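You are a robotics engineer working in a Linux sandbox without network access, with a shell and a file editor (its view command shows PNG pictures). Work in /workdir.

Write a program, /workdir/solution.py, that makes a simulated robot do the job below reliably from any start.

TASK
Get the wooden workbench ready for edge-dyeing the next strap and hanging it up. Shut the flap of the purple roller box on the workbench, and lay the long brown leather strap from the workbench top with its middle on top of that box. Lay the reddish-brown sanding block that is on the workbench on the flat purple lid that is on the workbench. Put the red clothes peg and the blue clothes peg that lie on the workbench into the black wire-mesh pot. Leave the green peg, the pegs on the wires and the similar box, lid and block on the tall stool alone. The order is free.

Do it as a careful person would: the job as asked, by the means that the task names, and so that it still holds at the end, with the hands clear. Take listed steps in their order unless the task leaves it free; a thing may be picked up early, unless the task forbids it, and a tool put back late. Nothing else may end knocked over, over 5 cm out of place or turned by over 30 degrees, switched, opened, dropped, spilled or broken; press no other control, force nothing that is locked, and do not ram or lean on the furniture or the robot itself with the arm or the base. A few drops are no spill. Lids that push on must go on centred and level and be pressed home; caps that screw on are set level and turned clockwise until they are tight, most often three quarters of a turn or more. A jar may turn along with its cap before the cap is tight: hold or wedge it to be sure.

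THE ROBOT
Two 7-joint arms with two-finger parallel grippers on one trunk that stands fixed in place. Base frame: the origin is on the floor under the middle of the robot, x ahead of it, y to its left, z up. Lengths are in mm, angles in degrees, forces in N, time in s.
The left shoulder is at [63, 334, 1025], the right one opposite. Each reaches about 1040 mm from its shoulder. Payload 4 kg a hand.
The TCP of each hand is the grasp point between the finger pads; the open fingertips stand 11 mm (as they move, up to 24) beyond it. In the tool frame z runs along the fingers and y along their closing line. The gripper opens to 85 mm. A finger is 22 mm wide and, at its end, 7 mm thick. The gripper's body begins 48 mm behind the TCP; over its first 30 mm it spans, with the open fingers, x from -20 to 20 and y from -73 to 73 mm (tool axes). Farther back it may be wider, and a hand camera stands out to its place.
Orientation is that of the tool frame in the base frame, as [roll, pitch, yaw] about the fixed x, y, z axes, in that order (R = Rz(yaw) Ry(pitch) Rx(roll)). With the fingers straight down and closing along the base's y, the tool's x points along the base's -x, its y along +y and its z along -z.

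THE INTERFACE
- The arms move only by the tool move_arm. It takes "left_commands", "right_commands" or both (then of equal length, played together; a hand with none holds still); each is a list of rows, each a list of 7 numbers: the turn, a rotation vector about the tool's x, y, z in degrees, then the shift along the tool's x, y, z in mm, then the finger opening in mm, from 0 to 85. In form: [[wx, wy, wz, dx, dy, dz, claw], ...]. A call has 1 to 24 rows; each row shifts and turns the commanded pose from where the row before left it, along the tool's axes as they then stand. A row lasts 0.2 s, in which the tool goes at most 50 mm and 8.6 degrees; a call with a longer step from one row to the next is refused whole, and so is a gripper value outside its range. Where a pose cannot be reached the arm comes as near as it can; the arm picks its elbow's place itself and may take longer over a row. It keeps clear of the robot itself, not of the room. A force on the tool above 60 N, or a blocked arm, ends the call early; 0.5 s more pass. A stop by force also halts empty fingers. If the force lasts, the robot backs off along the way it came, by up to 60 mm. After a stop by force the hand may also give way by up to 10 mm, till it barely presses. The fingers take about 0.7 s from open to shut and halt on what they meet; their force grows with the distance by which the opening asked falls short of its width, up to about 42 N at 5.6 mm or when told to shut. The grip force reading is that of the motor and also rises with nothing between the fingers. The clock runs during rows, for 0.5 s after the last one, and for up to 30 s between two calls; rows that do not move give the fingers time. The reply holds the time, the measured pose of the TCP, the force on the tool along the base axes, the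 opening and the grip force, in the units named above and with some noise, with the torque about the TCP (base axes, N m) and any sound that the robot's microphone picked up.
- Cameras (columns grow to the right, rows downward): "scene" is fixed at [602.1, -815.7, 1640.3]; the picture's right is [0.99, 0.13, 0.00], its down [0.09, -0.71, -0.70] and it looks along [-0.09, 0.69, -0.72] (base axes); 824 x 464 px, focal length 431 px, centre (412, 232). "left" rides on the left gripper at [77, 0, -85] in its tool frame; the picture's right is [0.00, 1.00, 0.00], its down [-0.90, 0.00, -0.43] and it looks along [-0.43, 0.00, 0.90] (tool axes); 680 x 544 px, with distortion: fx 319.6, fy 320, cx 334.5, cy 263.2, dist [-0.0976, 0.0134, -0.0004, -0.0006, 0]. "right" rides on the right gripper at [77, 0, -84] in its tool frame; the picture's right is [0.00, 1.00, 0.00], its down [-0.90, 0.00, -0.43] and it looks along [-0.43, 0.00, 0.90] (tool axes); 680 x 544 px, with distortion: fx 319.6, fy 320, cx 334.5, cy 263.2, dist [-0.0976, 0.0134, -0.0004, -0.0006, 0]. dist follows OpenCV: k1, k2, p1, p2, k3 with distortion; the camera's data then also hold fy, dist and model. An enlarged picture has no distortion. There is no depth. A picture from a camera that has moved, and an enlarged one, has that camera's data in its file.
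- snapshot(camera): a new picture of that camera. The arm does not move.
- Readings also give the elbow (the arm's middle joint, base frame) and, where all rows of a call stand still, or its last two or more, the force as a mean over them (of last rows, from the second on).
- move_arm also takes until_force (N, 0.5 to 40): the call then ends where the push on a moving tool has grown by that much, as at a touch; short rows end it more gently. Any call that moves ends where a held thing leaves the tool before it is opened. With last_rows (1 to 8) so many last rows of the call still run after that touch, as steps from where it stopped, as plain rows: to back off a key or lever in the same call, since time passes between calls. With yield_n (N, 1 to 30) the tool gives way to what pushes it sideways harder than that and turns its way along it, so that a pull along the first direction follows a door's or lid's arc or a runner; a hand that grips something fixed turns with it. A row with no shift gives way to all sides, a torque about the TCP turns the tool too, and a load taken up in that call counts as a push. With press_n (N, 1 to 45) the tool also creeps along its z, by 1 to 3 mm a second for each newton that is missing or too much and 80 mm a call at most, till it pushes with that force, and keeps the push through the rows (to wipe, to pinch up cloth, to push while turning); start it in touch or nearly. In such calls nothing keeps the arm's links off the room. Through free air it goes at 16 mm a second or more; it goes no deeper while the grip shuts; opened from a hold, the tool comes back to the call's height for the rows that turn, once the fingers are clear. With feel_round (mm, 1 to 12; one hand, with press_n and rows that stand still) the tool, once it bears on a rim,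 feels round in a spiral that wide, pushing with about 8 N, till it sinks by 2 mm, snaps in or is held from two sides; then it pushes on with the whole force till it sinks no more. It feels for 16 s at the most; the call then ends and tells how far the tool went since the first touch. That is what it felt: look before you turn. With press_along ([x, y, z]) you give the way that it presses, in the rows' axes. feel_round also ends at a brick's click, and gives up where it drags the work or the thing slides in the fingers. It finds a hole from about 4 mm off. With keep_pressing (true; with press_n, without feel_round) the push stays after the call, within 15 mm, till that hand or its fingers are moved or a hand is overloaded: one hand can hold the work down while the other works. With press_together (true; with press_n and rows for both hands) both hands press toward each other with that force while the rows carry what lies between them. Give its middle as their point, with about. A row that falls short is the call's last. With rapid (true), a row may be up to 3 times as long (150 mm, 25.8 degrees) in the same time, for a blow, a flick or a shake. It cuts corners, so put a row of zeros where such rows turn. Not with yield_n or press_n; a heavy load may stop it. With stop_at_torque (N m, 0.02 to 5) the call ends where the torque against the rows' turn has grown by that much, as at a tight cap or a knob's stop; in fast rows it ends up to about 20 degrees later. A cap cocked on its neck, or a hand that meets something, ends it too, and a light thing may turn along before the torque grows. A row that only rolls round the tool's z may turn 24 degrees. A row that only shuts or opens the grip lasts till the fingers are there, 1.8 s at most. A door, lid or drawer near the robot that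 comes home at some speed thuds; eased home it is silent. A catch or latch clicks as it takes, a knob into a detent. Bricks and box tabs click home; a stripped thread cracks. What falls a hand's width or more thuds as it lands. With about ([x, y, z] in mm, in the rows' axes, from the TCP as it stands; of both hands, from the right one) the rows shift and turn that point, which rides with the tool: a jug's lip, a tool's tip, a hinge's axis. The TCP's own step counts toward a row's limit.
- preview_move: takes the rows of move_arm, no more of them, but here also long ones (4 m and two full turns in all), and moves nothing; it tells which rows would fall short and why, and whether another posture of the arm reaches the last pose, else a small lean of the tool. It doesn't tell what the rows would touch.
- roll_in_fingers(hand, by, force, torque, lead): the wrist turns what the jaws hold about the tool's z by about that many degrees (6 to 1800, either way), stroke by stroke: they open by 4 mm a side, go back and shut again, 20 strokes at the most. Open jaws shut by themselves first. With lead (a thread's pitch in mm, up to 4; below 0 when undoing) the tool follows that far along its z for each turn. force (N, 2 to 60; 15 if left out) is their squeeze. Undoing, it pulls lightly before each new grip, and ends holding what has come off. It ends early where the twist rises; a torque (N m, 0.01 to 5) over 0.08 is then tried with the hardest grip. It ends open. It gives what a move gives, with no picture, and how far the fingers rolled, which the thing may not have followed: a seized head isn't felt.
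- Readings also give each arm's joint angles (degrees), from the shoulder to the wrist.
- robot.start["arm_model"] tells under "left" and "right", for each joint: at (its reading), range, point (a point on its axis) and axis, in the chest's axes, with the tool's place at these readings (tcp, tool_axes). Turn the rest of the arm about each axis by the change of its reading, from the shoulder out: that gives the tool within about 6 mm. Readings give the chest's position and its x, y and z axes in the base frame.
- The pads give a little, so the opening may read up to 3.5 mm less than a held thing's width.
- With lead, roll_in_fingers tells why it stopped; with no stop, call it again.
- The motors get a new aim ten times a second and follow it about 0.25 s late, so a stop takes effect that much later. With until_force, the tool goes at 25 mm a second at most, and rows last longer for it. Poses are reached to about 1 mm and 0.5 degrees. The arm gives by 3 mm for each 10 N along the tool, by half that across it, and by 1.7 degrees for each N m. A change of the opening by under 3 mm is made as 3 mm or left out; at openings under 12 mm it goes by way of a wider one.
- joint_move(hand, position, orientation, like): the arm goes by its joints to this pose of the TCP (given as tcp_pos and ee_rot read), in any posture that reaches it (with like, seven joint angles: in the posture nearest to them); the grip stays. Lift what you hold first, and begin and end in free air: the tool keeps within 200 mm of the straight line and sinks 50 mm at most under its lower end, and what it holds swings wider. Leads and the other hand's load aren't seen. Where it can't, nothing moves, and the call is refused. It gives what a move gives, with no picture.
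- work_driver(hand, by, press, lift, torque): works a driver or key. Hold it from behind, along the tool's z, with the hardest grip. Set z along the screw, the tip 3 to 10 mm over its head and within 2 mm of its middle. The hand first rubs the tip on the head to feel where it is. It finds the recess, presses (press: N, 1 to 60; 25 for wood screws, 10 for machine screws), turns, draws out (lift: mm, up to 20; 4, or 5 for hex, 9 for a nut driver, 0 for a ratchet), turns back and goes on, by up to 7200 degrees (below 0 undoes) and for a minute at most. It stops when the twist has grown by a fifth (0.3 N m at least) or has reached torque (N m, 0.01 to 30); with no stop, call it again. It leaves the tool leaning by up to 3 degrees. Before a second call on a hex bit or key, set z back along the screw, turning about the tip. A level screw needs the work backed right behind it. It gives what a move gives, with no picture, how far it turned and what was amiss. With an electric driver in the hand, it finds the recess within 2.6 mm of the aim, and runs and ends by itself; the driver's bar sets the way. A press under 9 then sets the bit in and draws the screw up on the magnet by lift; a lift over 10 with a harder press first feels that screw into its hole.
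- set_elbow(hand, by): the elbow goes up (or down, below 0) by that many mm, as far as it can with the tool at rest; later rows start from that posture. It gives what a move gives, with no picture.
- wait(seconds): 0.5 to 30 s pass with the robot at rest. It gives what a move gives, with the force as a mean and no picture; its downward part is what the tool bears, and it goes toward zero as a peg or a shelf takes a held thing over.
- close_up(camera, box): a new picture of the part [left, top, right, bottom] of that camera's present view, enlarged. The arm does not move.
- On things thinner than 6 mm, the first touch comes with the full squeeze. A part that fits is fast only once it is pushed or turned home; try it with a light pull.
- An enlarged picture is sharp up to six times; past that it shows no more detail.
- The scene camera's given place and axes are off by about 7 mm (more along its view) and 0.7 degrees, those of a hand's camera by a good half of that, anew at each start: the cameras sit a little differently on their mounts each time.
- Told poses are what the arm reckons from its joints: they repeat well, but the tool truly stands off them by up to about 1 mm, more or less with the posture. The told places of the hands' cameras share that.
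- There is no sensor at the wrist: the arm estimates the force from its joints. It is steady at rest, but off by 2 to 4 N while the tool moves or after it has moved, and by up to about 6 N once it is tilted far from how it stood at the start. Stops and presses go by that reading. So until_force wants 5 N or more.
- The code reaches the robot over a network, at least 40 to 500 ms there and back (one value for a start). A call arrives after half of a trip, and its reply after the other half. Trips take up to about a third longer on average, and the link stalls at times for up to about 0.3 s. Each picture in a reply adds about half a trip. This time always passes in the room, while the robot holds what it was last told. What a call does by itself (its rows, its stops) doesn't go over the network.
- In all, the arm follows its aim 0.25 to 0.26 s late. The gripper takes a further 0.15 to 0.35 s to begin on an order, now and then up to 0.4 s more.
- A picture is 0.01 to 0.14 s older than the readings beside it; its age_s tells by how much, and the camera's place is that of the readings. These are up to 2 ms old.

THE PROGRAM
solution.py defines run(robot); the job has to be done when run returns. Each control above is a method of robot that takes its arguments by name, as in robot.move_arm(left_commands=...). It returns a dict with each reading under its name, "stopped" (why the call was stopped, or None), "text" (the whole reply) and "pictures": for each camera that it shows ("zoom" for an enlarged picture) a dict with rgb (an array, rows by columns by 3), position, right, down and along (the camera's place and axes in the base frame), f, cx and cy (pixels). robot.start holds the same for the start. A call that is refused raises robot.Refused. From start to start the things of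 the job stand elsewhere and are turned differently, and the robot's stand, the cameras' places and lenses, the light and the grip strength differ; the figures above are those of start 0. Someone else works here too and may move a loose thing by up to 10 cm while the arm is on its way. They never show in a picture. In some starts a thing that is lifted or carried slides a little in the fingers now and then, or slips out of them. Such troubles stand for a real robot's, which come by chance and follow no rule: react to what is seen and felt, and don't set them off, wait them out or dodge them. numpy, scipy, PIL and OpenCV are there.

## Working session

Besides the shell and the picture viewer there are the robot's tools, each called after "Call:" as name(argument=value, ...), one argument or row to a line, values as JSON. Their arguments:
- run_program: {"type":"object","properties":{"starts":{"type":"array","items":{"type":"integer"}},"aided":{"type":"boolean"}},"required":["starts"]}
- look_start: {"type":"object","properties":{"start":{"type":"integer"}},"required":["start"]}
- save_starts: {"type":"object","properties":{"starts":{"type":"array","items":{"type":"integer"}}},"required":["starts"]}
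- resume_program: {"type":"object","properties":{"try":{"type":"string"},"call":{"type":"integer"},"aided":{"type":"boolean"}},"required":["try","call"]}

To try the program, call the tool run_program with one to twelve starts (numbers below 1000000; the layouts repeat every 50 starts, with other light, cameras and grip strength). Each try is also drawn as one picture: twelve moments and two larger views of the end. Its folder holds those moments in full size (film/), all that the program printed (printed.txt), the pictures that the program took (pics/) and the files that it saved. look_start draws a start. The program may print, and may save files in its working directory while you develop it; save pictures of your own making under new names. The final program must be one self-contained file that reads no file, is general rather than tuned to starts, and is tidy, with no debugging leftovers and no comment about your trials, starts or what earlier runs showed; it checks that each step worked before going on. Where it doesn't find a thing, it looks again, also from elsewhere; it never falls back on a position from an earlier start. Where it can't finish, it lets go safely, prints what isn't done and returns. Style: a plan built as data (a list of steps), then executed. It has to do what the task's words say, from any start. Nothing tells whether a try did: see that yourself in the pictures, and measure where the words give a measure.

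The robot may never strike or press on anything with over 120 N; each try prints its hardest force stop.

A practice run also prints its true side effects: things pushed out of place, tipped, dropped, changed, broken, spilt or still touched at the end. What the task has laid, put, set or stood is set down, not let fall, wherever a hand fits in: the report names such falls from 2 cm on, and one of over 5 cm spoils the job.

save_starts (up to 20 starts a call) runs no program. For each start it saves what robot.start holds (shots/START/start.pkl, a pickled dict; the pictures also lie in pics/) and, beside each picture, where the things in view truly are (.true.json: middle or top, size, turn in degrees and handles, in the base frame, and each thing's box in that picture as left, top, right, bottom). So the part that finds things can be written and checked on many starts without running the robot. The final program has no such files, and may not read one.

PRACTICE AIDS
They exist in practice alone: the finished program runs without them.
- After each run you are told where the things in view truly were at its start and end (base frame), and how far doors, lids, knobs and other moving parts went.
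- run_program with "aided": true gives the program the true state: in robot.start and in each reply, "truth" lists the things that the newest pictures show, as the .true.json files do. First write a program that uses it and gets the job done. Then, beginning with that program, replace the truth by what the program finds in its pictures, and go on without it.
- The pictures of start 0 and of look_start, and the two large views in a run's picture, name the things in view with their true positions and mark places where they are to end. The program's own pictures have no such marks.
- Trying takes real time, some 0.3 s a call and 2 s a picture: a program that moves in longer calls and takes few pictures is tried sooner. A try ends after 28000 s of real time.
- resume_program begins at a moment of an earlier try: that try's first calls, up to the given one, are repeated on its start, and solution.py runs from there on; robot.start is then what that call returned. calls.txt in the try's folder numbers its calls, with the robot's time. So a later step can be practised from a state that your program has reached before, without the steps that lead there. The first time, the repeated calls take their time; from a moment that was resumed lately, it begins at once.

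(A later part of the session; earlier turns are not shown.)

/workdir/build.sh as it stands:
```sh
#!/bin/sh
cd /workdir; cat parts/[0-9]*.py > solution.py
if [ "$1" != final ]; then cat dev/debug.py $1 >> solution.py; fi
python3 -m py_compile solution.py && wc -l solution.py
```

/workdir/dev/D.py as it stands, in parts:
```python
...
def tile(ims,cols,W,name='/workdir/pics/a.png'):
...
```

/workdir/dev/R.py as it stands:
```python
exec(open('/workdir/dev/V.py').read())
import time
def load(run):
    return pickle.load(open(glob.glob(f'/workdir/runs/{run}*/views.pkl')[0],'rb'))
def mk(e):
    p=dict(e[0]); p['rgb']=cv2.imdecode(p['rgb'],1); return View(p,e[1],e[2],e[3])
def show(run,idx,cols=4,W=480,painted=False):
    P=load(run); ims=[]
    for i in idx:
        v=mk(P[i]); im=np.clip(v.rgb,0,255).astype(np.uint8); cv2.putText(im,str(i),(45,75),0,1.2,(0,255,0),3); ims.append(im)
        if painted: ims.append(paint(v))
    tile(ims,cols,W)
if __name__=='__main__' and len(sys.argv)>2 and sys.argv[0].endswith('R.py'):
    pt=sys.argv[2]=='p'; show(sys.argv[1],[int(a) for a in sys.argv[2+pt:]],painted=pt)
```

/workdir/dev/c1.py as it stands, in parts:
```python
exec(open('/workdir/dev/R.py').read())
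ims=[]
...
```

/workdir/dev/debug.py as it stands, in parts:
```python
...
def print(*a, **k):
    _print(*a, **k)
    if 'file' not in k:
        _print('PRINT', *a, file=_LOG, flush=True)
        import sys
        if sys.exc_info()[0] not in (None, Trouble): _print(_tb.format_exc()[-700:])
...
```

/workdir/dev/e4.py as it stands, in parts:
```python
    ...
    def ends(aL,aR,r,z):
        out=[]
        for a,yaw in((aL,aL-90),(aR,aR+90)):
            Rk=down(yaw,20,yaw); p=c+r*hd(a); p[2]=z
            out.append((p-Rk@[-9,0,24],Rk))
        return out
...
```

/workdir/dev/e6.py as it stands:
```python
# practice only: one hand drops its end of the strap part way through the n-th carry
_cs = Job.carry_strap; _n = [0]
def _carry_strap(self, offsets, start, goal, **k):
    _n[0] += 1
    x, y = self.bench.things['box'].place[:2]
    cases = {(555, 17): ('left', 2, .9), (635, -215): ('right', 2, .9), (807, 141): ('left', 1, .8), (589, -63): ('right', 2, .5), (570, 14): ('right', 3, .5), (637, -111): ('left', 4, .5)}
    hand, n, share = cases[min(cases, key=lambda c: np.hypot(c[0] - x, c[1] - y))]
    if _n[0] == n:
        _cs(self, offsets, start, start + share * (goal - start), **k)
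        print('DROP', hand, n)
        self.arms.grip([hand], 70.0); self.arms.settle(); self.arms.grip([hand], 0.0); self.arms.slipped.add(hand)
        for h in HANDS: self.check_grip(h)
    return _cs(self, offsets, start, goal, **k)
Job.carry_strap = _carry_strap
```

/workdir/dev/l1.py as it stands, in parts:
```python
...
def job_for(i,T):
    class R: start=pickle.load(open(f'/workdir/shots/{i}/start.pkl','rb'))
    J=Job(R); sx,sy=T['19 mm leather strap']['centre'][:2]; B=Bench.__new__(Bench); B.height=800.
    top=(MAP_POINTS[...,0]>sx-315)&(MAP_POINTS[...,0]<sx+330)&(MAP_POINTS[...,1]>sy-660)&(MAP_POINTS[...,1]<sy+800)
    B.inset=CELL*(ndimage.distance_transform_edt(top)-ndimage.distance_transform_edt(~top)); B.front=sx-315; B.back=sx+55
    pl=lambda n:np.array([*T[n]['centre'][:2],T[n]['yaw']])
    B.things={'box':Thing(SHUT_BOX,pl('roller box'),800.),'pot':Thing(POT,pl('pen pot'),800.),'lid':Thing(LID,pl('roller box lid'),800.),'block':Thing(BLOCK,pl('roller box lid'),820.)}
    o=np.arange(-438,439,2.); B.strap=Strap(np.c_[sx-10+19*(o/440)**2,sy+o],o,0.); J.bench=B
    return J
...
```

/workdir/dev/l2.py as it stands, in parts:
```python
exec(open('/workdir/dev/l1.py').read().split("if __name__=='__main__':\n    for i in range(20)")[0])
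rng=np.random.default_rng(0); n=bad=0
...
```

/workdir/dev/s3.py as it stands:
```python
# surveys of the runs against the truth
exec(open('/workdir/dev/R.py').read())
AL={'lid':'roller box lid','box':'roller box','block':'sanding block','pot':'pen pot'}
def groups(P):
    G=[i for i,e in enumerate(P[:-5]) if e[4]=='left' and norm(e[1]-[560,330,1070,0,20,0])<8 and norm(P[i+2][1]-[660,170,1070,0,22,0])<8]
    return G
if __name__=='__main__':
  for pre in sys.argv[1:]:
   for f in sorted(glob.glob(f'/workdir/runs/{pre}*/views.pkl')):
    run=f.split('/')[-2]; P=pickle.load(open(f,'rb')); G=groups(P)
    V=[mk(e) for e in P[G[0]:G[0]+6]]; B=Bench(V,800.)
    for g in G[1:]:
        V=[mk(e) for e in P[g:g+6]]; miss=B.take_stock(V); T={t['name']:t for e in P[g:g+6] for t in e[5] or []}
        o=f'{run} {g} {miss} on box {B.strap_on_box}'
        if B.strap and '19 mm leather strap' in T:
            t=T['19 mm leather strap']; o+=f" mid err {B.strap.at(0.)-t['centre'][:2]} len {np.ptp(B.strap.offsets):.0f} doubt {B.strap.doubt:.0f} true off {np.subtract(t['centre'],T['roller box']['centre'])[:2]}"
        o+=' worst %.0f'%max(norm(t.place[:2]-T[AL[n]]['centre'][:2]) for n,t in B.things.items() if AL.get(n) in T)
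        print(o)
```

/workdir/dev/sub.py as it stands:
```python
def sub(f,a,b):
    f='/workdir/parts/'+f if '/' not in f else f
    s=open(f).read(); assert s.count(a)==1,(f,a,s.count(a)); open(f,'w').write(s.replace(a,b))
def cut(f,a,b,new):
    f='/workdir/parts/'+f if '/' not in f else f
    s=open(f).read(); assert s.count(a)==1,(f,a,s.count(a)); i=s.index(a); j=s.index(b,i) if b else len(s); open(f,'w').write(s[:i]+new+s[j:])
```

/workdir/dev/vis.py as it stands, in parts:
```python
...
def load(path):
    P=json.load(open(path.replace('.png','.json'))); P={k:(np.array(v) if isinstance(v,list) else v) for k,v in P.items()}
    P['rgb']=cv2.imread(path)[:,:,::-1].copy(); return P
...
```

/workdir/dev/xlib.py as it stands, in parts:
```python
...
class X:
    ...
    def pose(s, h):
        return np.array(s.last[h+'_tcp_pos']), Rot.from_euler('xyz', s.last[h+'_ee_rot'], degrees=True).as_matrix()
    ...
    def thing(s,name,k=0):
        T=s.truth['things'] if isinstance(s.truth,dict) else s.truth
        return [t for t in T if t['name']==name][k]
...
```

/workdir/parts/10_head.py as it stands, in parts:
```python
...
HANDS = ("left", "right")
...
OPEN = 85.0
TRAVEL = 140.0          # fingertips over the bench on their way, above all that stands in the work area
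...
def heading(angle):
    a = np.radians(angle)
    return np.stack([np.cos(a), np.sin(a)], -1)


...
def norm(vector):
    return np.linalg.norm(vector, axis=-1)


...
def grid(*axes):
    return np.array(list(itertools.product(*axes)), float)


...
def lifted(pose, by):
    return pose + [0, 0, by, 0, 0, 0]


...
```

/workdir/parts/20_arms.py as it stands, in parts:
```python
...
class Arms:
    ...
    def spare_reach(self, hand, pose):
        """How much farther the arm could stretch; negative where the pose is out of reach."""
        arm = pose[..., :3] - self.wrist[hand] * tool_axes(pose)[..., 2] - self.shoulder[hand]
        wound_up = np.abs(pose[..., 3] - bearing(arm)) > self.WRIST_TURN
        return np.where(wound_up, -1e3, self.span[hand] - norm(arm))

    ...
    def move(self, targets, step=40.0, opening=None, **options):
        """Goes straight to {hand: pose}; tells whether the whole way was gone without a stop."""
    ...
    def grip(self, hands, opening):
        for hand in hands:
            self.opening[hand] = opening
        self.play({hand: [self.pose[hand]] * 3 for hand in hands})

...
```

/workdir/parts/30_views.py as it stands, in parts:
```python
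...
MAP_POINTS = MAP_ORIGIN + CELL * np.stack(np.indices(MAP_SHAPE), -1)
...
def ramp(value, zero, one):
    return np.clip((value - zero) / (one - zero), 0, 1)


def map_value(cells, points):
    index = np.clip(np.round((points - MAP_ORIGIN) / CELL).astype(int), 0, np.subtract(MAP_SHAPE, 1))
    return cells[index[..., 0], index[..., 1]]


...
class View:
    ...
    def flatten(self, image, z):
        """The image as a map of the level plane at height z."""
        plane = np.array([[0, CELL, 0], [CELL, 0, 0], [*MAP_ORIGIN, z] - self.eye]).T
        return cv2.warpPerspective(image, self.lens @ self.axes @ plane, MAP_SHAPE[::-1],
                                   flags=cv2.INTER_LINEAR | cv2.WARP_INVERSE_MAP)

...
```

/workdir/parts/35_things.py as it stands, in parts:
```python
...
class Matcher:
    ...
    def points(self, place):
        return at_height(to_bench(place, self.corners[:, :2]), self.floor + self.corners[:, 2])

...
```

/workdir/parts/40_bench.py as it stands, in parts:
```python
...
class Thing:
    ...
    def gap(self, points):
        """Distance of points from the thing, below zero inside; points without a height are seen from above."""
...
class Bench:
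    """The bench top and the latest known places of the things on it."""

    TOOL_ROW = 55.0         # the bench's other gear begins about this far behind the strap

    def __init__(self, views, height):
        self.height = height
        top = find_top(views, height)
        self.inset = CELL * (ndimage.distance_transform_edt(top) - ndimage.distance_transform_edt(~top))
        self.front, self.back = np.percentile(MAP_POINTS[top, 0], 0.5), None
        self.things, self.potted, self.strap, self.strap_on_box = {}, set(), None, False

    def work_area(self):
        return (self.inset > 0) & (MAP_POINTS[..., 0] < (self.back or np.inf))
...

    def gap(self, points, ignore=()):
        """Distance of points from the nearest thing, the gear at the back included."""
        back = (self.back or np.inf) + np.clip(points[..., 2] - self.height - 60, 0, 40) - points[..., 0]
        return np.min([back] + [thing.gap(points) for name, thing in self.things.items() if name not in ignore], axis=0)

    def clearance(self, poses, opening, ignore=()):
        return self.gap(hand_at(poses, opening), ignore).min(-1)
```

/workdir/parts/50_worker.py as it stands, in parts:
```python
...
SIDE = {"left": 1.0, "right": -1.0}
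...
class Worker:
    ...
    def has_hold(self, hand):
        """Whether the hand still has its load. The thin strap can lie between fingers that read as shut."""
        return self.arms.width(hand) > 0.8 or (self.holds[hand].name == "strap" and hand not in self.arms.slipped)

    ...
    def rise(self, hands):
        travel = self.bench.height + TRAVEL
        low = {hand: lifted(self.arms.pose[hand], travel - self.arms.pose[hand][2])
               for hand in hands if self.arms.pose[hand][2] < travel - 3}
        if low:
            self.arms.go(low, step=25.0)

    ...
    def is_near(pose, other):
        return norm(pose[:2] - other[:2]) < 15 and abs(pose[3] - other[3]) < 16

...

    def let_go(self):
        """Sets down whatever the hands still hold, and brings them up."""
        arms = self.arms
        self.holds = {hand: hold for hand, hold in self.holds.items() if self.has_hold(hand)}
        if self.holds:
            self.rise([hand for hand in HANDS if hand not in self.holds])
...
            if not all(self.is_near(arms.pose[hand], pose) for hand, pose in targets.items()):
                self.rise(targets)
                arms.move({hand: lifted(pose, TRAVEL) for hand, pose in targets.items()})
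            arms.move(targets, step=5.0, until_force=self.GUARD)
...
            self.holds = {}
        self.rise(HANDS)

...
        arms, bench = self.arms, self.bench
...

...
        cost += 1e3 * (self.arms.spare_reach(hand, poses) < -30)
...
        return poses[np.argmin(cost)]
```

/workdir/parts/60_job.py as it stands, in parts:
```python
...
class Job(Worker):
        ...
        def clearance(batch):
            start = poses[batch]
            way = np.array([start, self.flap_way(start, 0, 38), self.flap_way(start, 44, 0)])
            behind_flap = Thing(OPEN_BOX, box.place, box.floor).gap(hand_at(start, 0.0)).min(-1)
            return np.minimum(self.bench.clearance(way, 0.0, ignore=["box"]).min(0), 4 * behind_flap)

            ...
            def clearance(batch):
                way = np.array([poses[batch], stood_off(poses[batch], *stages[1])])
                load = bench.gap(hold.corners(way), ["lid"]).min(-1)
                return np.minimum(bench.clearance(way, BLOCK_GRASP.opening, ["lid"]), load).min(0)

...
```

```bash
cd /workdir && python3 - <<'E'
exec(open('/workdir/dev/sub.py').read())
cut('50_worker.py','    def let_go(self):','','''    def let_go(self):
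        """Sets down whatever the hands still hold, and brings them up."""
        arms = self.arms
        self.holds = {hand: hold for hand, hold in self.holds.items() if self.has_hold(hand)}
        if self.holds:
            self.rise([hand for hand in HANDS if hand not in self.holds])
            if [hold.name for hold in self.holds.values()] == ["strap"]:
                self.draw_back(*self.holds)
            targets = {hand: self.bare_spot(hand, arms.pose[hand][:2]) for hand in self.holds}
            if not all(self.is_near(arms.pose[hand], pose) for hand, pose in targets.items()):
                self.rise(targets)
                arms.move({hand: lifted(pose, TRAVEL) for hand, pose in targets.items()})
            arms.move(targets, step=5.0, until_force=self.GUARD)
            arms.grip(list(targets), OPEN if self.holds_strap() else min(OPEN, max(map(arms.width, targets)) + 25))
            self.holds = {}
        self.rise(HANDS)

    def holds_strap(self):
        return any(hold.name == "strap" for hold in self.holds.values())

    def draw_back(self, hand):
        """Draws a strap that dangles from one hand high over the things, away from the front edge, and out straight."""
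        arms, bench = self.arms, self.bench
        here, outward, high = arms.pose[hand], 260 * SIDE[hand], 320
        if here[2] > bench.height + 70:
            spot = self.bare_spot(hand, np.array([bench.back - bench.TOOL_ROW - 20, here[1] + outward]))
            arms.move({hand: lifted(here, spot[2] + high - here[2])}, step=25.0)
            arms.move({hand: spot + [0, -outward, high, 0, 0, 0]}, step=25.0)
            arms.move({hand: lifted(spot, 10)}, step=5.0, until_force=self.GUARD)

    def bare_spot(self, hand, near):
        """A pose near this point at which the hand can set its load on the bench."""
        hold, shifts = self.holds[hand], grid(np.arange(-300, 301, 20), np.arange(-300, 301, 20))
        poses = np.tile(self.arms.pose[hand], (len(shifts), 1))
        poses[:, :2] = near + shifts
        poses[:, 2] = hold.pose[2] - (hold.thing.floor - self.bench.height if hold.thing else -10)
        cost = norm(shifts) + 1e3 * (map_value(self.bench.inset, poses[:, :2]) < 50)
        cost += 1e3 * (self.arms.spare_reach(hand, poses) < -30)
        cost += 1e3 * ramp(self.bench.clearance(poses, OPEN), 20 if hold.thing else 8, 0)
        return poses[np.argmin(cost)]
''')
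sub('50_worker.py','''            arms.grip(list(targets), OPEN if self.holds_strap() else min(OPEN, max(map(arms.width, targets)) + 25))
''','''            arms.grip(list(targets), OPEN)
''')
sub('50_worker.py','''    def holds_strap(self):
        return any(hold.name == "strap" for hold in self.holds.values())

''','')
E
awk 'length>120{print FILENAME": "FNR": "length}' parts/*.py; ./build.sh dev/e6.py
```

```text
1585 solution.py
```

Call:
run_program(
  starts=[6,14,3,13],
  aided=true,
)

```text
start 6: the program ran to its end; ended at 1022 s after 635 calls; force stops 0; side effects: bench strap on the floor; picture: runs/021_start6/film.png
truly, at the start (base frame, mm): sanding block middle [740.0, 405.0, 808.0], turned 59.0 degrees; roller box lid middle [725.0, 148.0, 810.0], turned -165.0 degrees; clothes peg middle [740.0, -229.0, 806.0], turned -43.0 degrees; pen pot middle [588.0, -495.0, 849.0], turned -110.0 degrees; clothes peg middle [740.0, -349.0, 806.0], turned -45.0 degrees; roller box flap middle [613.0, 63.0, 858.0], turned to 115.0 degrees (shut 0.0, open 115.0); 19 mm leather strap middle [836.0, 35.0, 801.0], its own corners [[820.0, -121.0, 801.0], [854.0, -405.0, 801.0], [854.0, 475.0, 801.0], [835.0, 475.0, 801.0]], 100% lying open; roller box middle [570.0, 14.0, 816.0], turned -125.0 degrees
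truly, at the end (base frame, mm): sanding block middle [723.0, 147.0, 828.0], turned 16.0 degrees; roller box lid middle [725.0, 148.0, 810.0], turned -165.0 degrees; clothes peg middle [586.0, -498.0, 823.0], turned -169.0 degrees; pen pot middle [588.0, -495.0, 849.0], turned -110.0 degrees; clothes peg middle [585.0, -497.0, 810.0], turned 130.0 degrees; roller box flap middle [590.0, 29.0, 831.0], turned to -0.0 degrees (shut 0.0, open 115.0); 19 mm leather strap middle [332.0, 598.0, 10.0], its own corners [[354.0, 728.0, 19.0], [427.0, 521.0, 1.0], [166.0, 427.0, 0.0], [166.0, 427.0, 19.0]], 38% lying open; roller box middle [570.0, 14.0, 816.0], turned -125.0 degrees; peg jaw middle [592.0, -499.0, 823.0], turned to -0.0 degrees (shut 0.0, open 27.0); peg jaw middle [590.0, -498.0, 810.0], turned to -0.0 degrees (shut 0.0, open 27.0)
truly, parts that move: roller box flap turns from 0 (shut) to 115 (open) degrees: 115 at the start, -0 to 115 on the way, -0 at the end; dye roller turns from 0 (shut) to 360 (open) degrees: -0 at the start, -5.1 to -0 on the way, -5.1 at the end; peg jaw turns from 0 (shut) to 27 (open) degrees: -0 at the start, -0 to -0 on the way, -0 at the end; peg jaw turns from 0 (shut) to 27 (open) degrees: -0 at the start, -0 to -0 on the way, -0 at the end; desk fan vanes turns from 0 (shut) to 180 (open) degrees: 0 at the start, 0 to 0 on the way, 0 at the end; peg jaw turns from 0 (shut) to 27 (open) degrees: -0 at the start, -0 to -0 on the way, -0 at the end; buckle prong turns from 0 (shut) to 170 (open) degrees: -0 at the start, -0 to -0 on the way, -0 at the end; buckle prong turns from 0 (shut) to 170 (open) degrees: -0 at the start, -0 to -0 on the way, -0 at the end
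lay the sanding block on the lid: the left hand does not hold the block
DROP right 3
lay the strap across the roller box: the right hand does not hold the strap
lay the strap across the roller box: not found: strap
lay the strap across the roller box: not found: strap
lay the strap across the roller box: not found: strap
lay the strap across the roller box: not found: strap
lay the strap across the roller box: not found: strap
lay the strap across the roller box: not found: strap
lay the strap across the roller box: not found: strap
lay the strap across the roller box: not found: strap
lay the strap across the roller box: not found: strap
lay the strap across the roller box: not found: strap
lay the strap across the roller box: not found: strap
not done: lay the strap across the roller box

start 14: the program ran to its end; ended at 1172 s after 631 calls; force stops 0; side effects: none; picture: runs/021_start14/film.png
truly, at the start (base frame, mm): sanding block middle [799.0, 509.0, 808.0], turned -147.0 degrees; roller box lid middle [773.0, 154.0, 810.0], turned 13.0 degrees; clothes peg middle [790.0, -179.0, 806.0], turned -44.0 degrees; pen pot middle [706.0, -434.0, 849.0], turned -90.0 degrees; clothes peg middle [790.0, -299.0, 806.0], turned -45.0 degrees; roller box flap middle [597.0, -60.0, 858.0], turned to 115.0 degrees (shut 0.0, open 115.0); 19 mm leather strap middle [886.0, 85.0, 801.0], its own corners [[870.0, -71.0, 801.0], [904.0, -355.0, 801.0], [904.0, 525.0, 801.0], [885.0, 525.0, 801.0]], 100% lying open; roller box middle [637.0, -111.0, 816.0], turned -45.0 degrees; dye roller middle [654.0, -127.0, 821.0], turned to -0.0 degrees (shut 0.0, open 360.0)
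truly, at the end (base frame, mm): sanding block middle [764.0, 158.0, 828.0], turned -166.0 degrees; roller box lid middle [773.0, 154.0, 810.0], turned 13.0 degrees; clothes peg middle [697.0, -441.0, 810.0], turned -131.0 degrees; pen pot middle [706.0, -434.0, 849.0], turned -90.0 degrees; clothes peg middle [715.0, -431.0, 817.0], turned 21.0 degrees; roller box flap middle [625.0, -88.0, 831.0], turned to -0.0 degrees (shut 0.0, open 115.0); 19 mm leather strap middle [773.0, -179.0, 810.0], its own corners [[848.0, -275.0, 800.0], [890.0, -553.0, 819.0], [651.0, 168.0, 819.0], [652.0, 168.0, 800.0]], 40% lying open; roller box middle [637.0, -110.0, 816.0], turned -45.0 degrees; peg jaw middle [694.0, -445.0, 810.0], turned to -0.0 degrees (shut 0.0, open 27.0)
truly, parts that move: roller box flap turns from 0 (shut) to 115 (open) degrees: 115 at the start, -0 to 115 on the way, -0 at the end; dye roller turns from 0 (shut) to 360 (open) degrees: -0 at the start, -31.5 to 4.5 on the way, -10.8 at the end; peg jaw turns from 0 (shut) to 27 (open) degrees: -0 at the start, -0 to -0 on the way, -0 at the end; peg jaw turns from 0 (shut) to 27 (open) degrees: -0 at the start, -0 to -0 on the way, -0 at the end; peg jaw turns from 0 (shut) to 27 (open) degrees: -0 at the start, -0 to -0 on the way, -0 at the end; peg jaw turns from 0 (shut) to 27 (open) degrees: -0 at the start, -0 to -0 on the way, -0 at the end; peg jaw turns from 0 (shut) to 27 (open) degrees: -0 at the start, -0 to -0 on the way, -0 at the end; peg jaw turns from 0 (shut) to 27 (open) degrees: -0 at the start, -0 to -0 on the way, -0 at the end
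DROP left 4
lay the strap across the roller box: the left hand does not hold the strap
looking the bench over: a move was stopped: stopped in row 6 (right hand): the arm was blocked (hand on something outside); the commanded pose is now the measured one
lay the strap across the roller box: the strap does not come taut
lay the strap across the roller box: not found: strap
lay the strap across the roller box: the strap does not come taut
looking the bench over: a move was stopped: stopped in row 6 (right hand): the arm was blocked; the commanded pose is now the measured one
lay the strap across the roller box: the strap is not where it was
lay the strap across the roller box: not found: strap
lay the strap across the roller box: not found: strap
lay the strap across the roller box: not found: strap
lay the strap across the roller box: not found: strap
lay the strap across the roller box: not found: strap
lay the strap across the roller box: not found: strap
lay the strap across the roller box: not found: strap
not done: lay the strap across the roller box

start 3: the program ran to its end; ended at 631 s after 411 calls; force stops 0; side effects: none; picture: runs/021_start3/film.png
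truly, at the start (base frame, mm): sanding block middle [525.0, 492.0, 808.0], turned -54.0 degrees; roller box lid middle [543.0, 324.0, 810.0], turned -11.0 degrees; clothes peg middle [690.0, -129.0, 806.0], turned -44.0 degrees; pen pot middle [513.0, -308.0, 849.0], turned 51.0 degrees; clothes peg middle [690.0, -249.0, 806.0], turned -44.0 degrees; roller box flap middle [551.0, 82.0, 858.0], turned to 115.0 degrees (shut 0.0, open 115.0); 19 mm leather strap middle [786.0, 135.0, 801.0], its own corners [[770.0, -21.0, 801.0], [804.0, -305.0, 801.0], [804.0, 575.0, 801.0], [785.0, 575.0, 801.0]], 100% lying open; roller box middle [555.0, 17.0, 816.0], turned -79.0 degrees; dye roller middle [560.0, -5.0, 821.0], turned to -0.0 degrees (shut 0.0, open 360.0)
truly, at the end (base frame, mm): sanding block middle [538.0, 326.0, 828.0], turned -71.0 degrees; roller box lid middle [543.0, 324.0, 810.0], turned -11.0 degrees; clothes peg middle [514.0, -310.0, 823.0], turned -154.0 degrees; pen pot middle [513.0, -308.0, 849.0], turned 51.0 degrees; clothes peg middle [509.0, -308.0, 810.0], turned -150.0 degrees; roller box flap middle [558.0, 42.0, 831.0], turned to -0.0 degrees (shut 0.0, open 115.0); 19 mm leather strap middle [715.0, -149.0, 807.0], its own corners [[771.0, -300.0, 820.0], [725.0, -524.0, 801.0], [608.0, 270.0, 801.0], [590.0, 264.0, 801.0]], 82% lying open; roller box middle [555.0, 17.0, 816.0], turned -80.0 degrees; peg jaw middle [519.0, -309.0, 823.0], turned to -0.0 degrees (shut 0.0, open 27.0); peg jaw middle [514.0, -309.0, 810.0], turned to -0.0 degrees (shut 0.0, open 27.0)
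truly, parts that move: roller box flap turns from 0 (shut) to 115 (open) degrees: 115 at the start, -0 to 115 on the way, -0 at the end; dye roller turns from 0 (shut) to 360 (open) degrees: -0 at the start, -0 to 8.9 on the way, 8.9 at the end; peg jaw turns from 0 (shut) to 27 (open) degrees: -0 at the start, -0 to -0 on the way, -0 at the end; peg jaw turns from 0 (shut) to 27 (open) degrees: -0 at the start, -0 to -0 on the way, -0 at the end; buckle prong turns from 0 (shut) to 170 (open) degrees: -0 at the start, -0 to -0 on the way, -0 at the end; peg jaw turns from 0 (shut) to 27 (open) degrees: -0 at the start, -0 to -0 on the way, -0 at the end; desk fan speed dial turns from 0 (shut) to 120 (open) degrees: 0 at the start, 0 to 0 on the way, 0 at the end; peg jaw turns from 0 (shut) to 27 (open) degrees: -0 at the start, -0 to -0 on the way, -0 at the end
DROP left 2
lay the strap across the roller box: the left hand does not hold the strap
lay the strap across the roller box: the left hand cannot get at the strap
lay the strap across the roller box: the left hand cannot get at the strap
lay the strap across the roller box: the left hand cannot get at the strap
lay the strap across the roller box: the left hand cannot get at the strap
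lay the strap across the roller box: the left hand cannot get at the strap
lay the strap across the roller box: the left hand cannot get at the strap
lay the strap across the roller box: the left hand cannot get at the strap
lay the strap across the roller box: the left hand cannot get at the strap
lay the strap across the roller box: the left hand cannot get at the strap
lay the strap across the roller box: the left hand cannot get at the strap
lay the strap across the roller box: the left hand cannot get at the strap
not done: lay the strap across the roller box

start 13: the program ran to its end; ended at 502 s after 253 calls; force stops 0; side effects: none; picture: runs/021_start13/film.png
truly, at the start (base frame, mm): sanding block middle [723.0, 384.0, 808.0], turned -175.0 degrees; roller box lid middle [624.0, 133.0, 810.0], turned 54.0 degrees; clothes peg middle [740.0, -179.0, 806.0], turned -44.0 degrees; pen pot middle [700.0, -424.0, 849.0], turned -8.0 degrees; clothes peg middle [740.0, -299.0, 806.0], turned -44.0 degrees; roller box flap middle [694.0, -243.0, 858.0], turned to 115.0 degrees (shut 0.0, open 115.0); 19 mm leather strap middle [836.0, 85.0, 801.0], its own corners [[820.0, -71.0, 801.0], [854.0, -355.0, 801.0], [854.0, 525.0, 801.0], [835.0, 525.0, 801.0]], 100% lying open; roller box middle [635.0, -215.0, 816.0], turned 161.0 degrees; dye roller middle [613.0, -209.0, 821.0], turned to -0.0 degrees (shut 0.0, open 360.0); peg jaw middle [745.0, -300.0, 806.0], turned to -0.0 degrees (shut 0.0, open 27.0)
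truly, at the end (base frame, mm): sanding block middle [625.0, 129.0, 828.0], turned -125.0 degrees; roller box lid middle [624.0, 133.0, 810.0], turned 54.0 degrees; clothes peg middle [693.0, -432.0, 821.0], turned 22.0 degrees; pen pot middle [700.0, -423.0, 849.0], turned -8.0 degrees; clothes peg middle [702.0, -420.0, 810.0], turned 7.0 degrees; roller box flap middle [656.0, -230.0, 831.0], turned to -0.0 degrees (shut 0.0, open 115.0); 19 mm leather strap middle [660.0, -212.0, 808.0], its own corners [[619.0, -357.0, 803.0], [597.0, -638.0, 780.0], [752.0, 214.0, 801.0], [733.0, 216.0, 801.0]], 100% lying open; roller box middle [636.0, -215.0, 816.0], turned 161.0 degrees; peg jaw middle [697.0, -431.0, 824.0], turned to -0.0 degrees (shut 0.0, open 27.0); peg jaw middle [707.0, -421.0, 810.0], turned to -0.0 degrees (shut 0.0, open 27.0)
truly, parts that move: roller box flap turns from 0 (shut) to 115 (open) degrees: 115 at the start, -0 to 115 on the way, -0 at the end; dye roller turns from 0 (shut) to 360 (open) degrees: -0 at the start, -0 to -0 on the way, 0 at the end; peg jaw turns from 0 (shut) to 27 (open) degrees: -0 at the start, -0 to -0 on the way, -0 at the end; peg jaw turns from 0 (shut) to 27 (open) degrees: -0 at the start, -0 to -0 on the way, -0 at the end; peg jaw turns from 0 (shut) to 27 (open) degrees: -0 at the start, -0 to -0 on the way, -0 at the end; buckle prong turns from 0 (shut) to 170 (open) degrees: -0 at the start, -0 to -0 on the way, -0 at the end; buckle prong turns from 0 (shut) to 170 (open) degrees: -0 at the start, -0 to -0 on the way, -0 at the end; desk fan speed dial turns from 0 (shut) to 120 (open) degrees: 0 at the start, 0 to 0 on the way, 0 at the end
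DROP right 2
lay the strap across the roller box: the right hand does not hold the strap
lay the strap across the roller box: the strap is not where it was
all steps are done
```

```bash
cd /workdir && for s in 6; do awk '/DROP/{f=1} f' runs/021_start$s/log.txt | grep -v -E "^(check_pot|locate|     fit|view)" | sed -E "s/ r \[.*//; s/q\[[^]]*\]//g; s/F\[[^]]*\]//g; s/  +/ /g; s/([0-9])\.[0-9]*/\1/g" | cut -c1-90 | sed -n '6,16p'; done; grep -B3 -m1 "arm was blocked" runs/021_start14/log.txt | sed -E "s/ l \[.*\] r \[/ r [/; s/  +/ /g; s/([0-9])\.[0-9]*/\1/g" | cut -c1-130; python3 - <<'E'
exec(open('/workdir/dev/s3.py').read().split("if __name__")[0])
ims=[]
for run in ('021_start14','021_start3'):
    P=load(run); G=groups(P); V=[mk(e) for e in P[G[3]:G[3]+6]]
    rgb=sum(v.flatten(v.rgb*v.seen[...,None],802) for v in V)/np.maximum(sum(v.flatten(v.seen,802) for v in V),.5)[...,None]
    ims.append(np.ascontiguousarray(np.clip(rgb[85:355,190:810][::-1,::-1],0,255).astype(np.uint8)))
tile(ims,2,620)
E
```

```text
bare_spot left [795 617 813 0 11 -7 ]
 t325 l [ 591 377 1134 0 11 -7 ] w3 
 t328 l [ 795 358 1135 0 24 -6] w3 
 t333 l [ 795 435 1043 0 20 -6] w3 
 t338 l [795 512 952 0 16 -6] w3 
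 t344 l [794 589 859 -0 15 -5] w3 
 t346 l [794 618 825 0 15 -5 ] w3 
bare_spot left [795 617 813 0 16 -5 ]
 t347 l [794 618 815 0 15 -5 ] w3 
 t349 l [794 618 814 -0 16 -5] w85 
 t351 l [794 618 940 -0 19 -3] w85 
bare_spot right [ 864 -510 814 -3 18 -0]
 t333 r [ 863 -510 816 -2 18 -1] w10 F[-2 3 2] q[-16 75 -21 16] 
 t336 r [ 863 -498 809 -2 17 -0] w82 F[-0 10 -5 ] q[-15 76 -21 15] 
 t338 r [ 849 -496 856 -3 17 -0] w85 F[-1 2 -1] q[-15 71 -20 17] stopped in row 6 (right hand): the arm was blocked (hand on somet
```

View /workdir/pics/a.png

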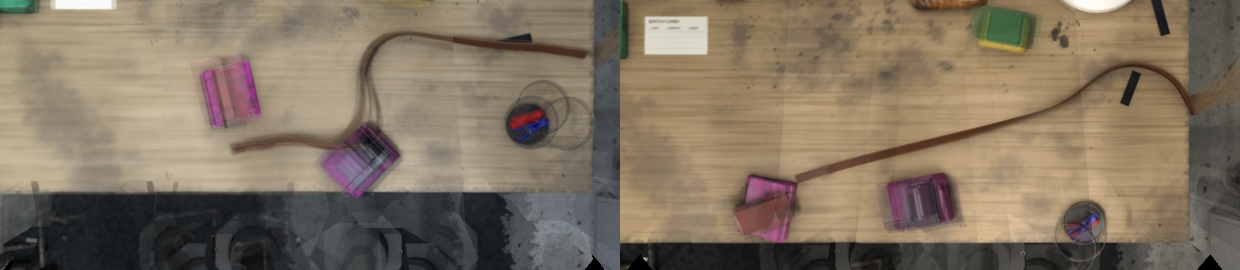

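```bash
cd /workdir && python3 - <<'E'
exec(open('/workdir/dev/sub.py').read())
cut('50_worker.py','    def let_go(self):','','''    def let_go(self):
        """Sets down whatever the hands still hold, and brings them up."""
        arms = self.arms
        self.holds = {hand: hold for hand, hold in self.holds.items() if self.has_hold(hand)}
        if self.holds:
            self.rise([hand for hand in HANDS if hand not in self.holds])
            targets = {hand: self.bare_spot(hand, hold) for hand, hold in self.holds.items()}
            if not all(self.is_near(arms.pose[hand], pose) for hand, pose in targets.items()):
                self.rise(targets)
                arms.move({hand: lifted(pose, TRAVEL) for hand, pose in targets.items()})
            arms.move(targets, step=5.0, until_force=self.GUARD)
            arms.grip(list(targets), min(OPEN, max(map(arms.width, targets)) + 25))
            self.holds = {}
        self.rise(HANDS)

    def bare_spot(self, hand, hold):
        """A pose near the hand at which it can set its load on the bench; a hanging strap is drawn out straight."""
        here = self.arms.pose[hand]
        shifts = grid(np.arange(-200, 201, 20), np.arange(-200, 201, 20))
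        poses = here + np.c_[shifts, np.zeros((len(shifts), 4))]
        poses[:, 2] = hold.pose[2] - (hold.thing.floor - self.bench.height if hold.thing else -5)
        hanging = here[2] - poses[0, 2] if hold.name == "strap" and len(self.holds) == 1 else 0.0
        cost = norm(shifts - 0.7 * hanging * (hanging > 80) * SIDE[hand] * heading(here[3] + 90))
        cost += 1e3 * (map_value(self.bench.inset, poses[:, :2]) < 50)
        cost += 1e3 * (self.arms.spare_reach(hand, poses) < -30)
        cost += 1e3 * ramp(self.bench.clearance(poses, OPEN if hold.thing else 30.0), 20 if hold.thing else 8, 0)
        return poses[np.argmin(cost)]
''')
E
for r in runs/021_*; do grep "^try_hand" $r/log.txt | cut -c1-70; done; ./build.sh; python3 - <<'E'
exec(open('/workdir/dev/R.py').read())
P=load('021_start14'); print(sorted({(t['name'],tuple(np.array(t['centre']).astype(int)//10*10),tuple(np.array(t.get('size',[0])).astype(int))) for e in P[:14] for t in e[5] or [] if t['centre'][1]<-430 and t['centre'][0]>700}).__repr__().replace('np.int64','').replace('(','').replace(')',''))
E
```

```text
try_hand left height 800.4 (seen 796.0) mount [-1.8 -1.6 -0.9]
try_hand right height 799.6 (seen 796.0) mount [ 6.3 -3.   3. ]
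try_hand left height 800.4 (seen 789.0) mount [2.4 2.1 1.1]
try_hand right height 800.1 (seen 789.0) mount [ 4.4 -1.6  2.1]
try_hand left height 800.3 (seen 795.5) mount [0.2 2.4 0.1]
try_hand right height 800.9 (seen 795.5) mount [ 3.1 -0.3  1.5]
try_hand left height 800.1 (seen 796.0) mount [ 3.4 -1.4  1.6]
try_hand right height 799.0 (seen 796.0) mount [ 2.6 -5.1  1.2]
1561 solution.py
['leather offcut', 890, -450, 800, 0,, 'leather offcut', 1030, -510, 800, 0,, 'pen pot', 700, -440, 840, 80, 80, 98]
```

View /workdir/start0/pics/000_scene.png

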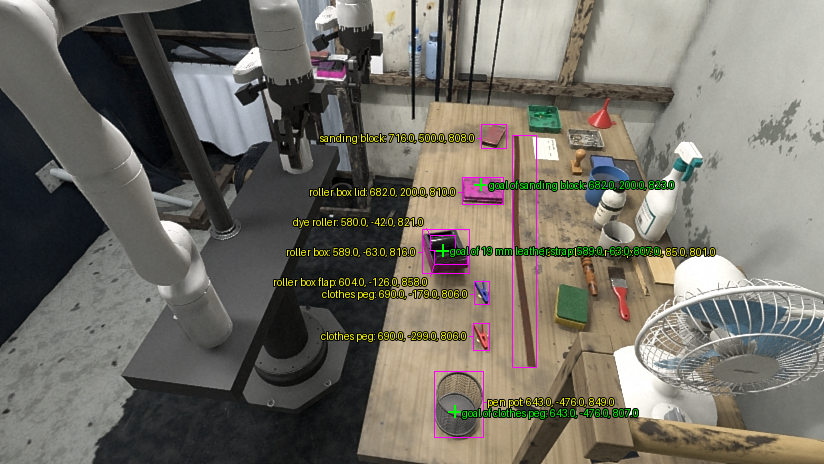

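```bash
cd /workdir && python3 - <<'E'
exec(open('/workdir/dev/sub.py').read())
cut('40_bench.py','    def gap(self, points, ignore=()):','    def clearance(self','''    def gap(self, points, ignore=()):
        """Distance of points from the nearest thing, the gear at the back and the frame at the ends included."""
        before_gear = (self.back or np.inf) - points[..., 0]
        gaps = [before_gear + np.clip(points[..., 2] - self.height - 60, 0, 40),
                np.maximum(before_gear - self.FRAME_DEPTH, map_value(self.inset, points[..., :2]))]
        return np.min(gaps + [thing.gap(points) for name, thing in self.things.items() if name not in ignore], axis=0)

''')
sub('40_bench.py','''    TOOL_ROW = 55.0         # the bench's other gear begins about this far behind the strap
''','''    TOOL_ROW = 55.0         # the bench's other gear begins about this far behind the strap
    FRAME_DEPTH = 125.0     # beside the bench's ends, posts come this much farther forward than that gear
''')
E
./build.sh; awk 'length>120{print FILENAME": "FNR": "length}' parts/*.py; python3 dev/l1.py | cut -d' ' -f1-5,14-19 | tr '\n' ';'; echo; python3 - <<'E'
exec(open('/workdir/dev/s3.py').read().split("if __name__")[0])
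for run,sx,sy in (('021_start14',886,85),('021_start3',786,135),('021_start6',836,35),('019_start61',886,35),('019_start62',786,35),('019_start19',836,135)):
    P=load(run); B=Bench([mk(e) for e in P[:6]],800.)
    print(run,[int(map_value(B.inset,np.array([sx+dx,sy+dy]))) for dx in (-70,0,60) for dy in (-660,-560,-460,0,460,600)])
E
```

```text
1564 solution.py
0 turn -6 aside 16 cost 19 [380, -380] [31, 16];1 turn 2 aside 20 cost 2 [380, -380] [16, 16];2 turn -3 aside 16 cost 30 [380, -380] [46, 16];3 turn 6 aside 16 cost 19 [380, -380] [46, 31];4 turn -3 aside 16 cost 0 [380, -380] [16, 16];5 turn 8 aside 36 cost 48 [380, -380] [16, 16];6 turn 2 aside 16 cost 2 [380, -380] [16, 16];7 turn 0 aside 16 cost 0 [380, -380] [16, 16];8 turn 0 aside 16 cost 0 [380, -380] [16, 16];9 turn -4 aside 8 cost 42 [380, -380] [46, 16];10 turn 0 aside 16 cost 0 [380, -380] [16, 16];11 turn 14 aside 20 cost 4 [380, -380] [16, 46];12 turn 6 aside 16 cost 19 [380, -380] [46, 16];13 turn -10 aside 20 cost 20 [380, -380] [16, 16];14 turn -3 aside 8 cost 3 [380, -380] [16, 16];15 turn 0 aside 16 cost 0 [380, -380] [16, 16];16 turn -14 aside 16 cost 19 [380, -380] [16, 16];17 turn 10 aside 28 cost 51 [380, -380] [16, 16];18 turn -10 aside 12 cost 19 [380, -380] [16, 16];19 turn 0 aside 16 cost 0 [380, -380] [16, 16];
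021_start14 [-4, 98, 192, 214, 124, 36, -4, 98, 122, 144, 54, 36, -4, 62, 62, 84, -2, -8]
021_start3 [-4, 98, 198, 246, 184, 44, -4, 98, 198, 230, 182, 42, -4, 98, 166, 170, 174, 42]
021_start6 [8, 108, 208, 248, 131, 40, 8, 108, 172, 192, 63, 40, 8, 108, 112, 132, 20, -2]
019_start61 [-12, 90, 190, 210, 138, 52, -12, 90, 124, 140, 69, 50, -12, 64, 64, 80, 17, 8]
019_start62 [-12, 90, 190, 246, 135, 44, -12, 90, 190, 242, 67, 44, -12, 90, 158, 182, 22, 4]
019_start19 [-4, 98, 198, 246, 171, 44, -4, 98, 180, 188, 102, 44, -4, 98, 120, 128, 45, 40]
```

```bash
cd /workdir && python3 - <<'E'
exec(open('/workdir/dev/sub.py').read())
sub('40_bench.py','''        gaps = [before_gear + np.clip(points[..., 2] - self.height - 60, 0, 40),
                np.maximum(before_gear - self.FRAME_DEPTH, map_value(self.inset, points[..., :2]))]
''','''        within_ends = np.minimum(points[..., 1] - self.ends[0], self.ends[1] - points[..., 1])
        gaps = [before_gear + np.clip(points[..., 2] - self.height - 60, 0, 40),
                np.maximum(before_gear - self.FRAME_DEPTH, within_ends)]
''')
sub('40_bench.py','''        self.front, self.back = np.percentile(MAP_POINTS[top, 0], 0.5), None
''','''        self.front, self.back = np.percentile(MAP_POINTS[top, 0], 0.5), None
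        self.ends = np.percentile(MAP_POINTS[top, 1], [0.5, 99.5])
''')
sub('/workdir/dev/l1.py','B.front=sx-315;','B.front=sx-315; B.ends=(sy-655,sy+700);')
E
./build.sh; python3 dev/l1.py | cut -d' ' -f1,3,5,13 | tr '\n' ';'; echo; python3 - <<'E'
exec(open('/workdir/dev/s3.py').read().split("if __name__")[0])
for f in sorted(glob.glob('/workdir/runs/01[89]*/views.pkl')):
    P=pickle.load(open(f,'rb')); B=Bench([mk(e) for e in P[:6]],800.); T={t['name']:t for e in P[:6] for t in e[5] or []}
    sx,sy=T['19 mm leather strap']['centre'][:2]; print((B.ends-sy).astype(int).tolist(),int(B.front-sx),end='; ')
E
```

```text
1566 solution.py
0 -6 16 -24;1 2 20 18;2 -3 16 -52;3 6 16 -57;4 -3 16 33;5 8 36 -29;6 2 16 64;7 0 16 64;8 0 16 136;9 -4 8 -31;10 0 16 64;11 14 20 27;12 6 16 -58;13 -10 20 15;14 -3 8 34;15 0 16 52;16 -14 16 -34;17 10 28 -58;18 -10 12 25;19 0 16 58;
[-657, 641] -318; [-647, 637] -312; [-653, 639] -314; [-639, 631] -316; [-651, 627] -314; [-659, 631] -316; [-653, 643] -316; [-649, 635] -312; [-653, 635] -314; [-659, 631] -316; [-645, 647] -316; [-649, 633] -316; [-639, 639] -310; [-649, 635] -314; [-653, 635] -312; [-647, 647] -316; [-649, 635] -312; [-641, 645] -316; [-641, 635] -312; [-647, 641] -312; [-645, 637] -312; [-651, 647] -316; 
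```

```bash
cd /workdir && ./build.sh final && (python3 -m pyflakes solution.py 2>&1 | head -5); awk 'length>120' solution.py | wc -l; grep -n -i -E "open\(|pickle|debug|truth|_log" solution.py | head; python3 - <<'E'
import re,ast
s=open('/workdir/solution.py').read(); t=ast.parse(s)
names={n.name for n in ast.walk(t) if isinstance(n,(ast.FunctionDef,ast.ClassDef))}|{x.id for n in t.body if isinstance(n,ast.Assign) for g in n.targets for x in ast.walk(g) if isinstance(x,ast.Name)}
print('unused:',[n for n in names if len(re.findall(r'\b'+n+r'\b',s))<2])
E
cp solution.py dev/final_v1.py
```

```text
1509 solution.py
python3.13: No module named pyflakes
0
unused: ['UP']
```

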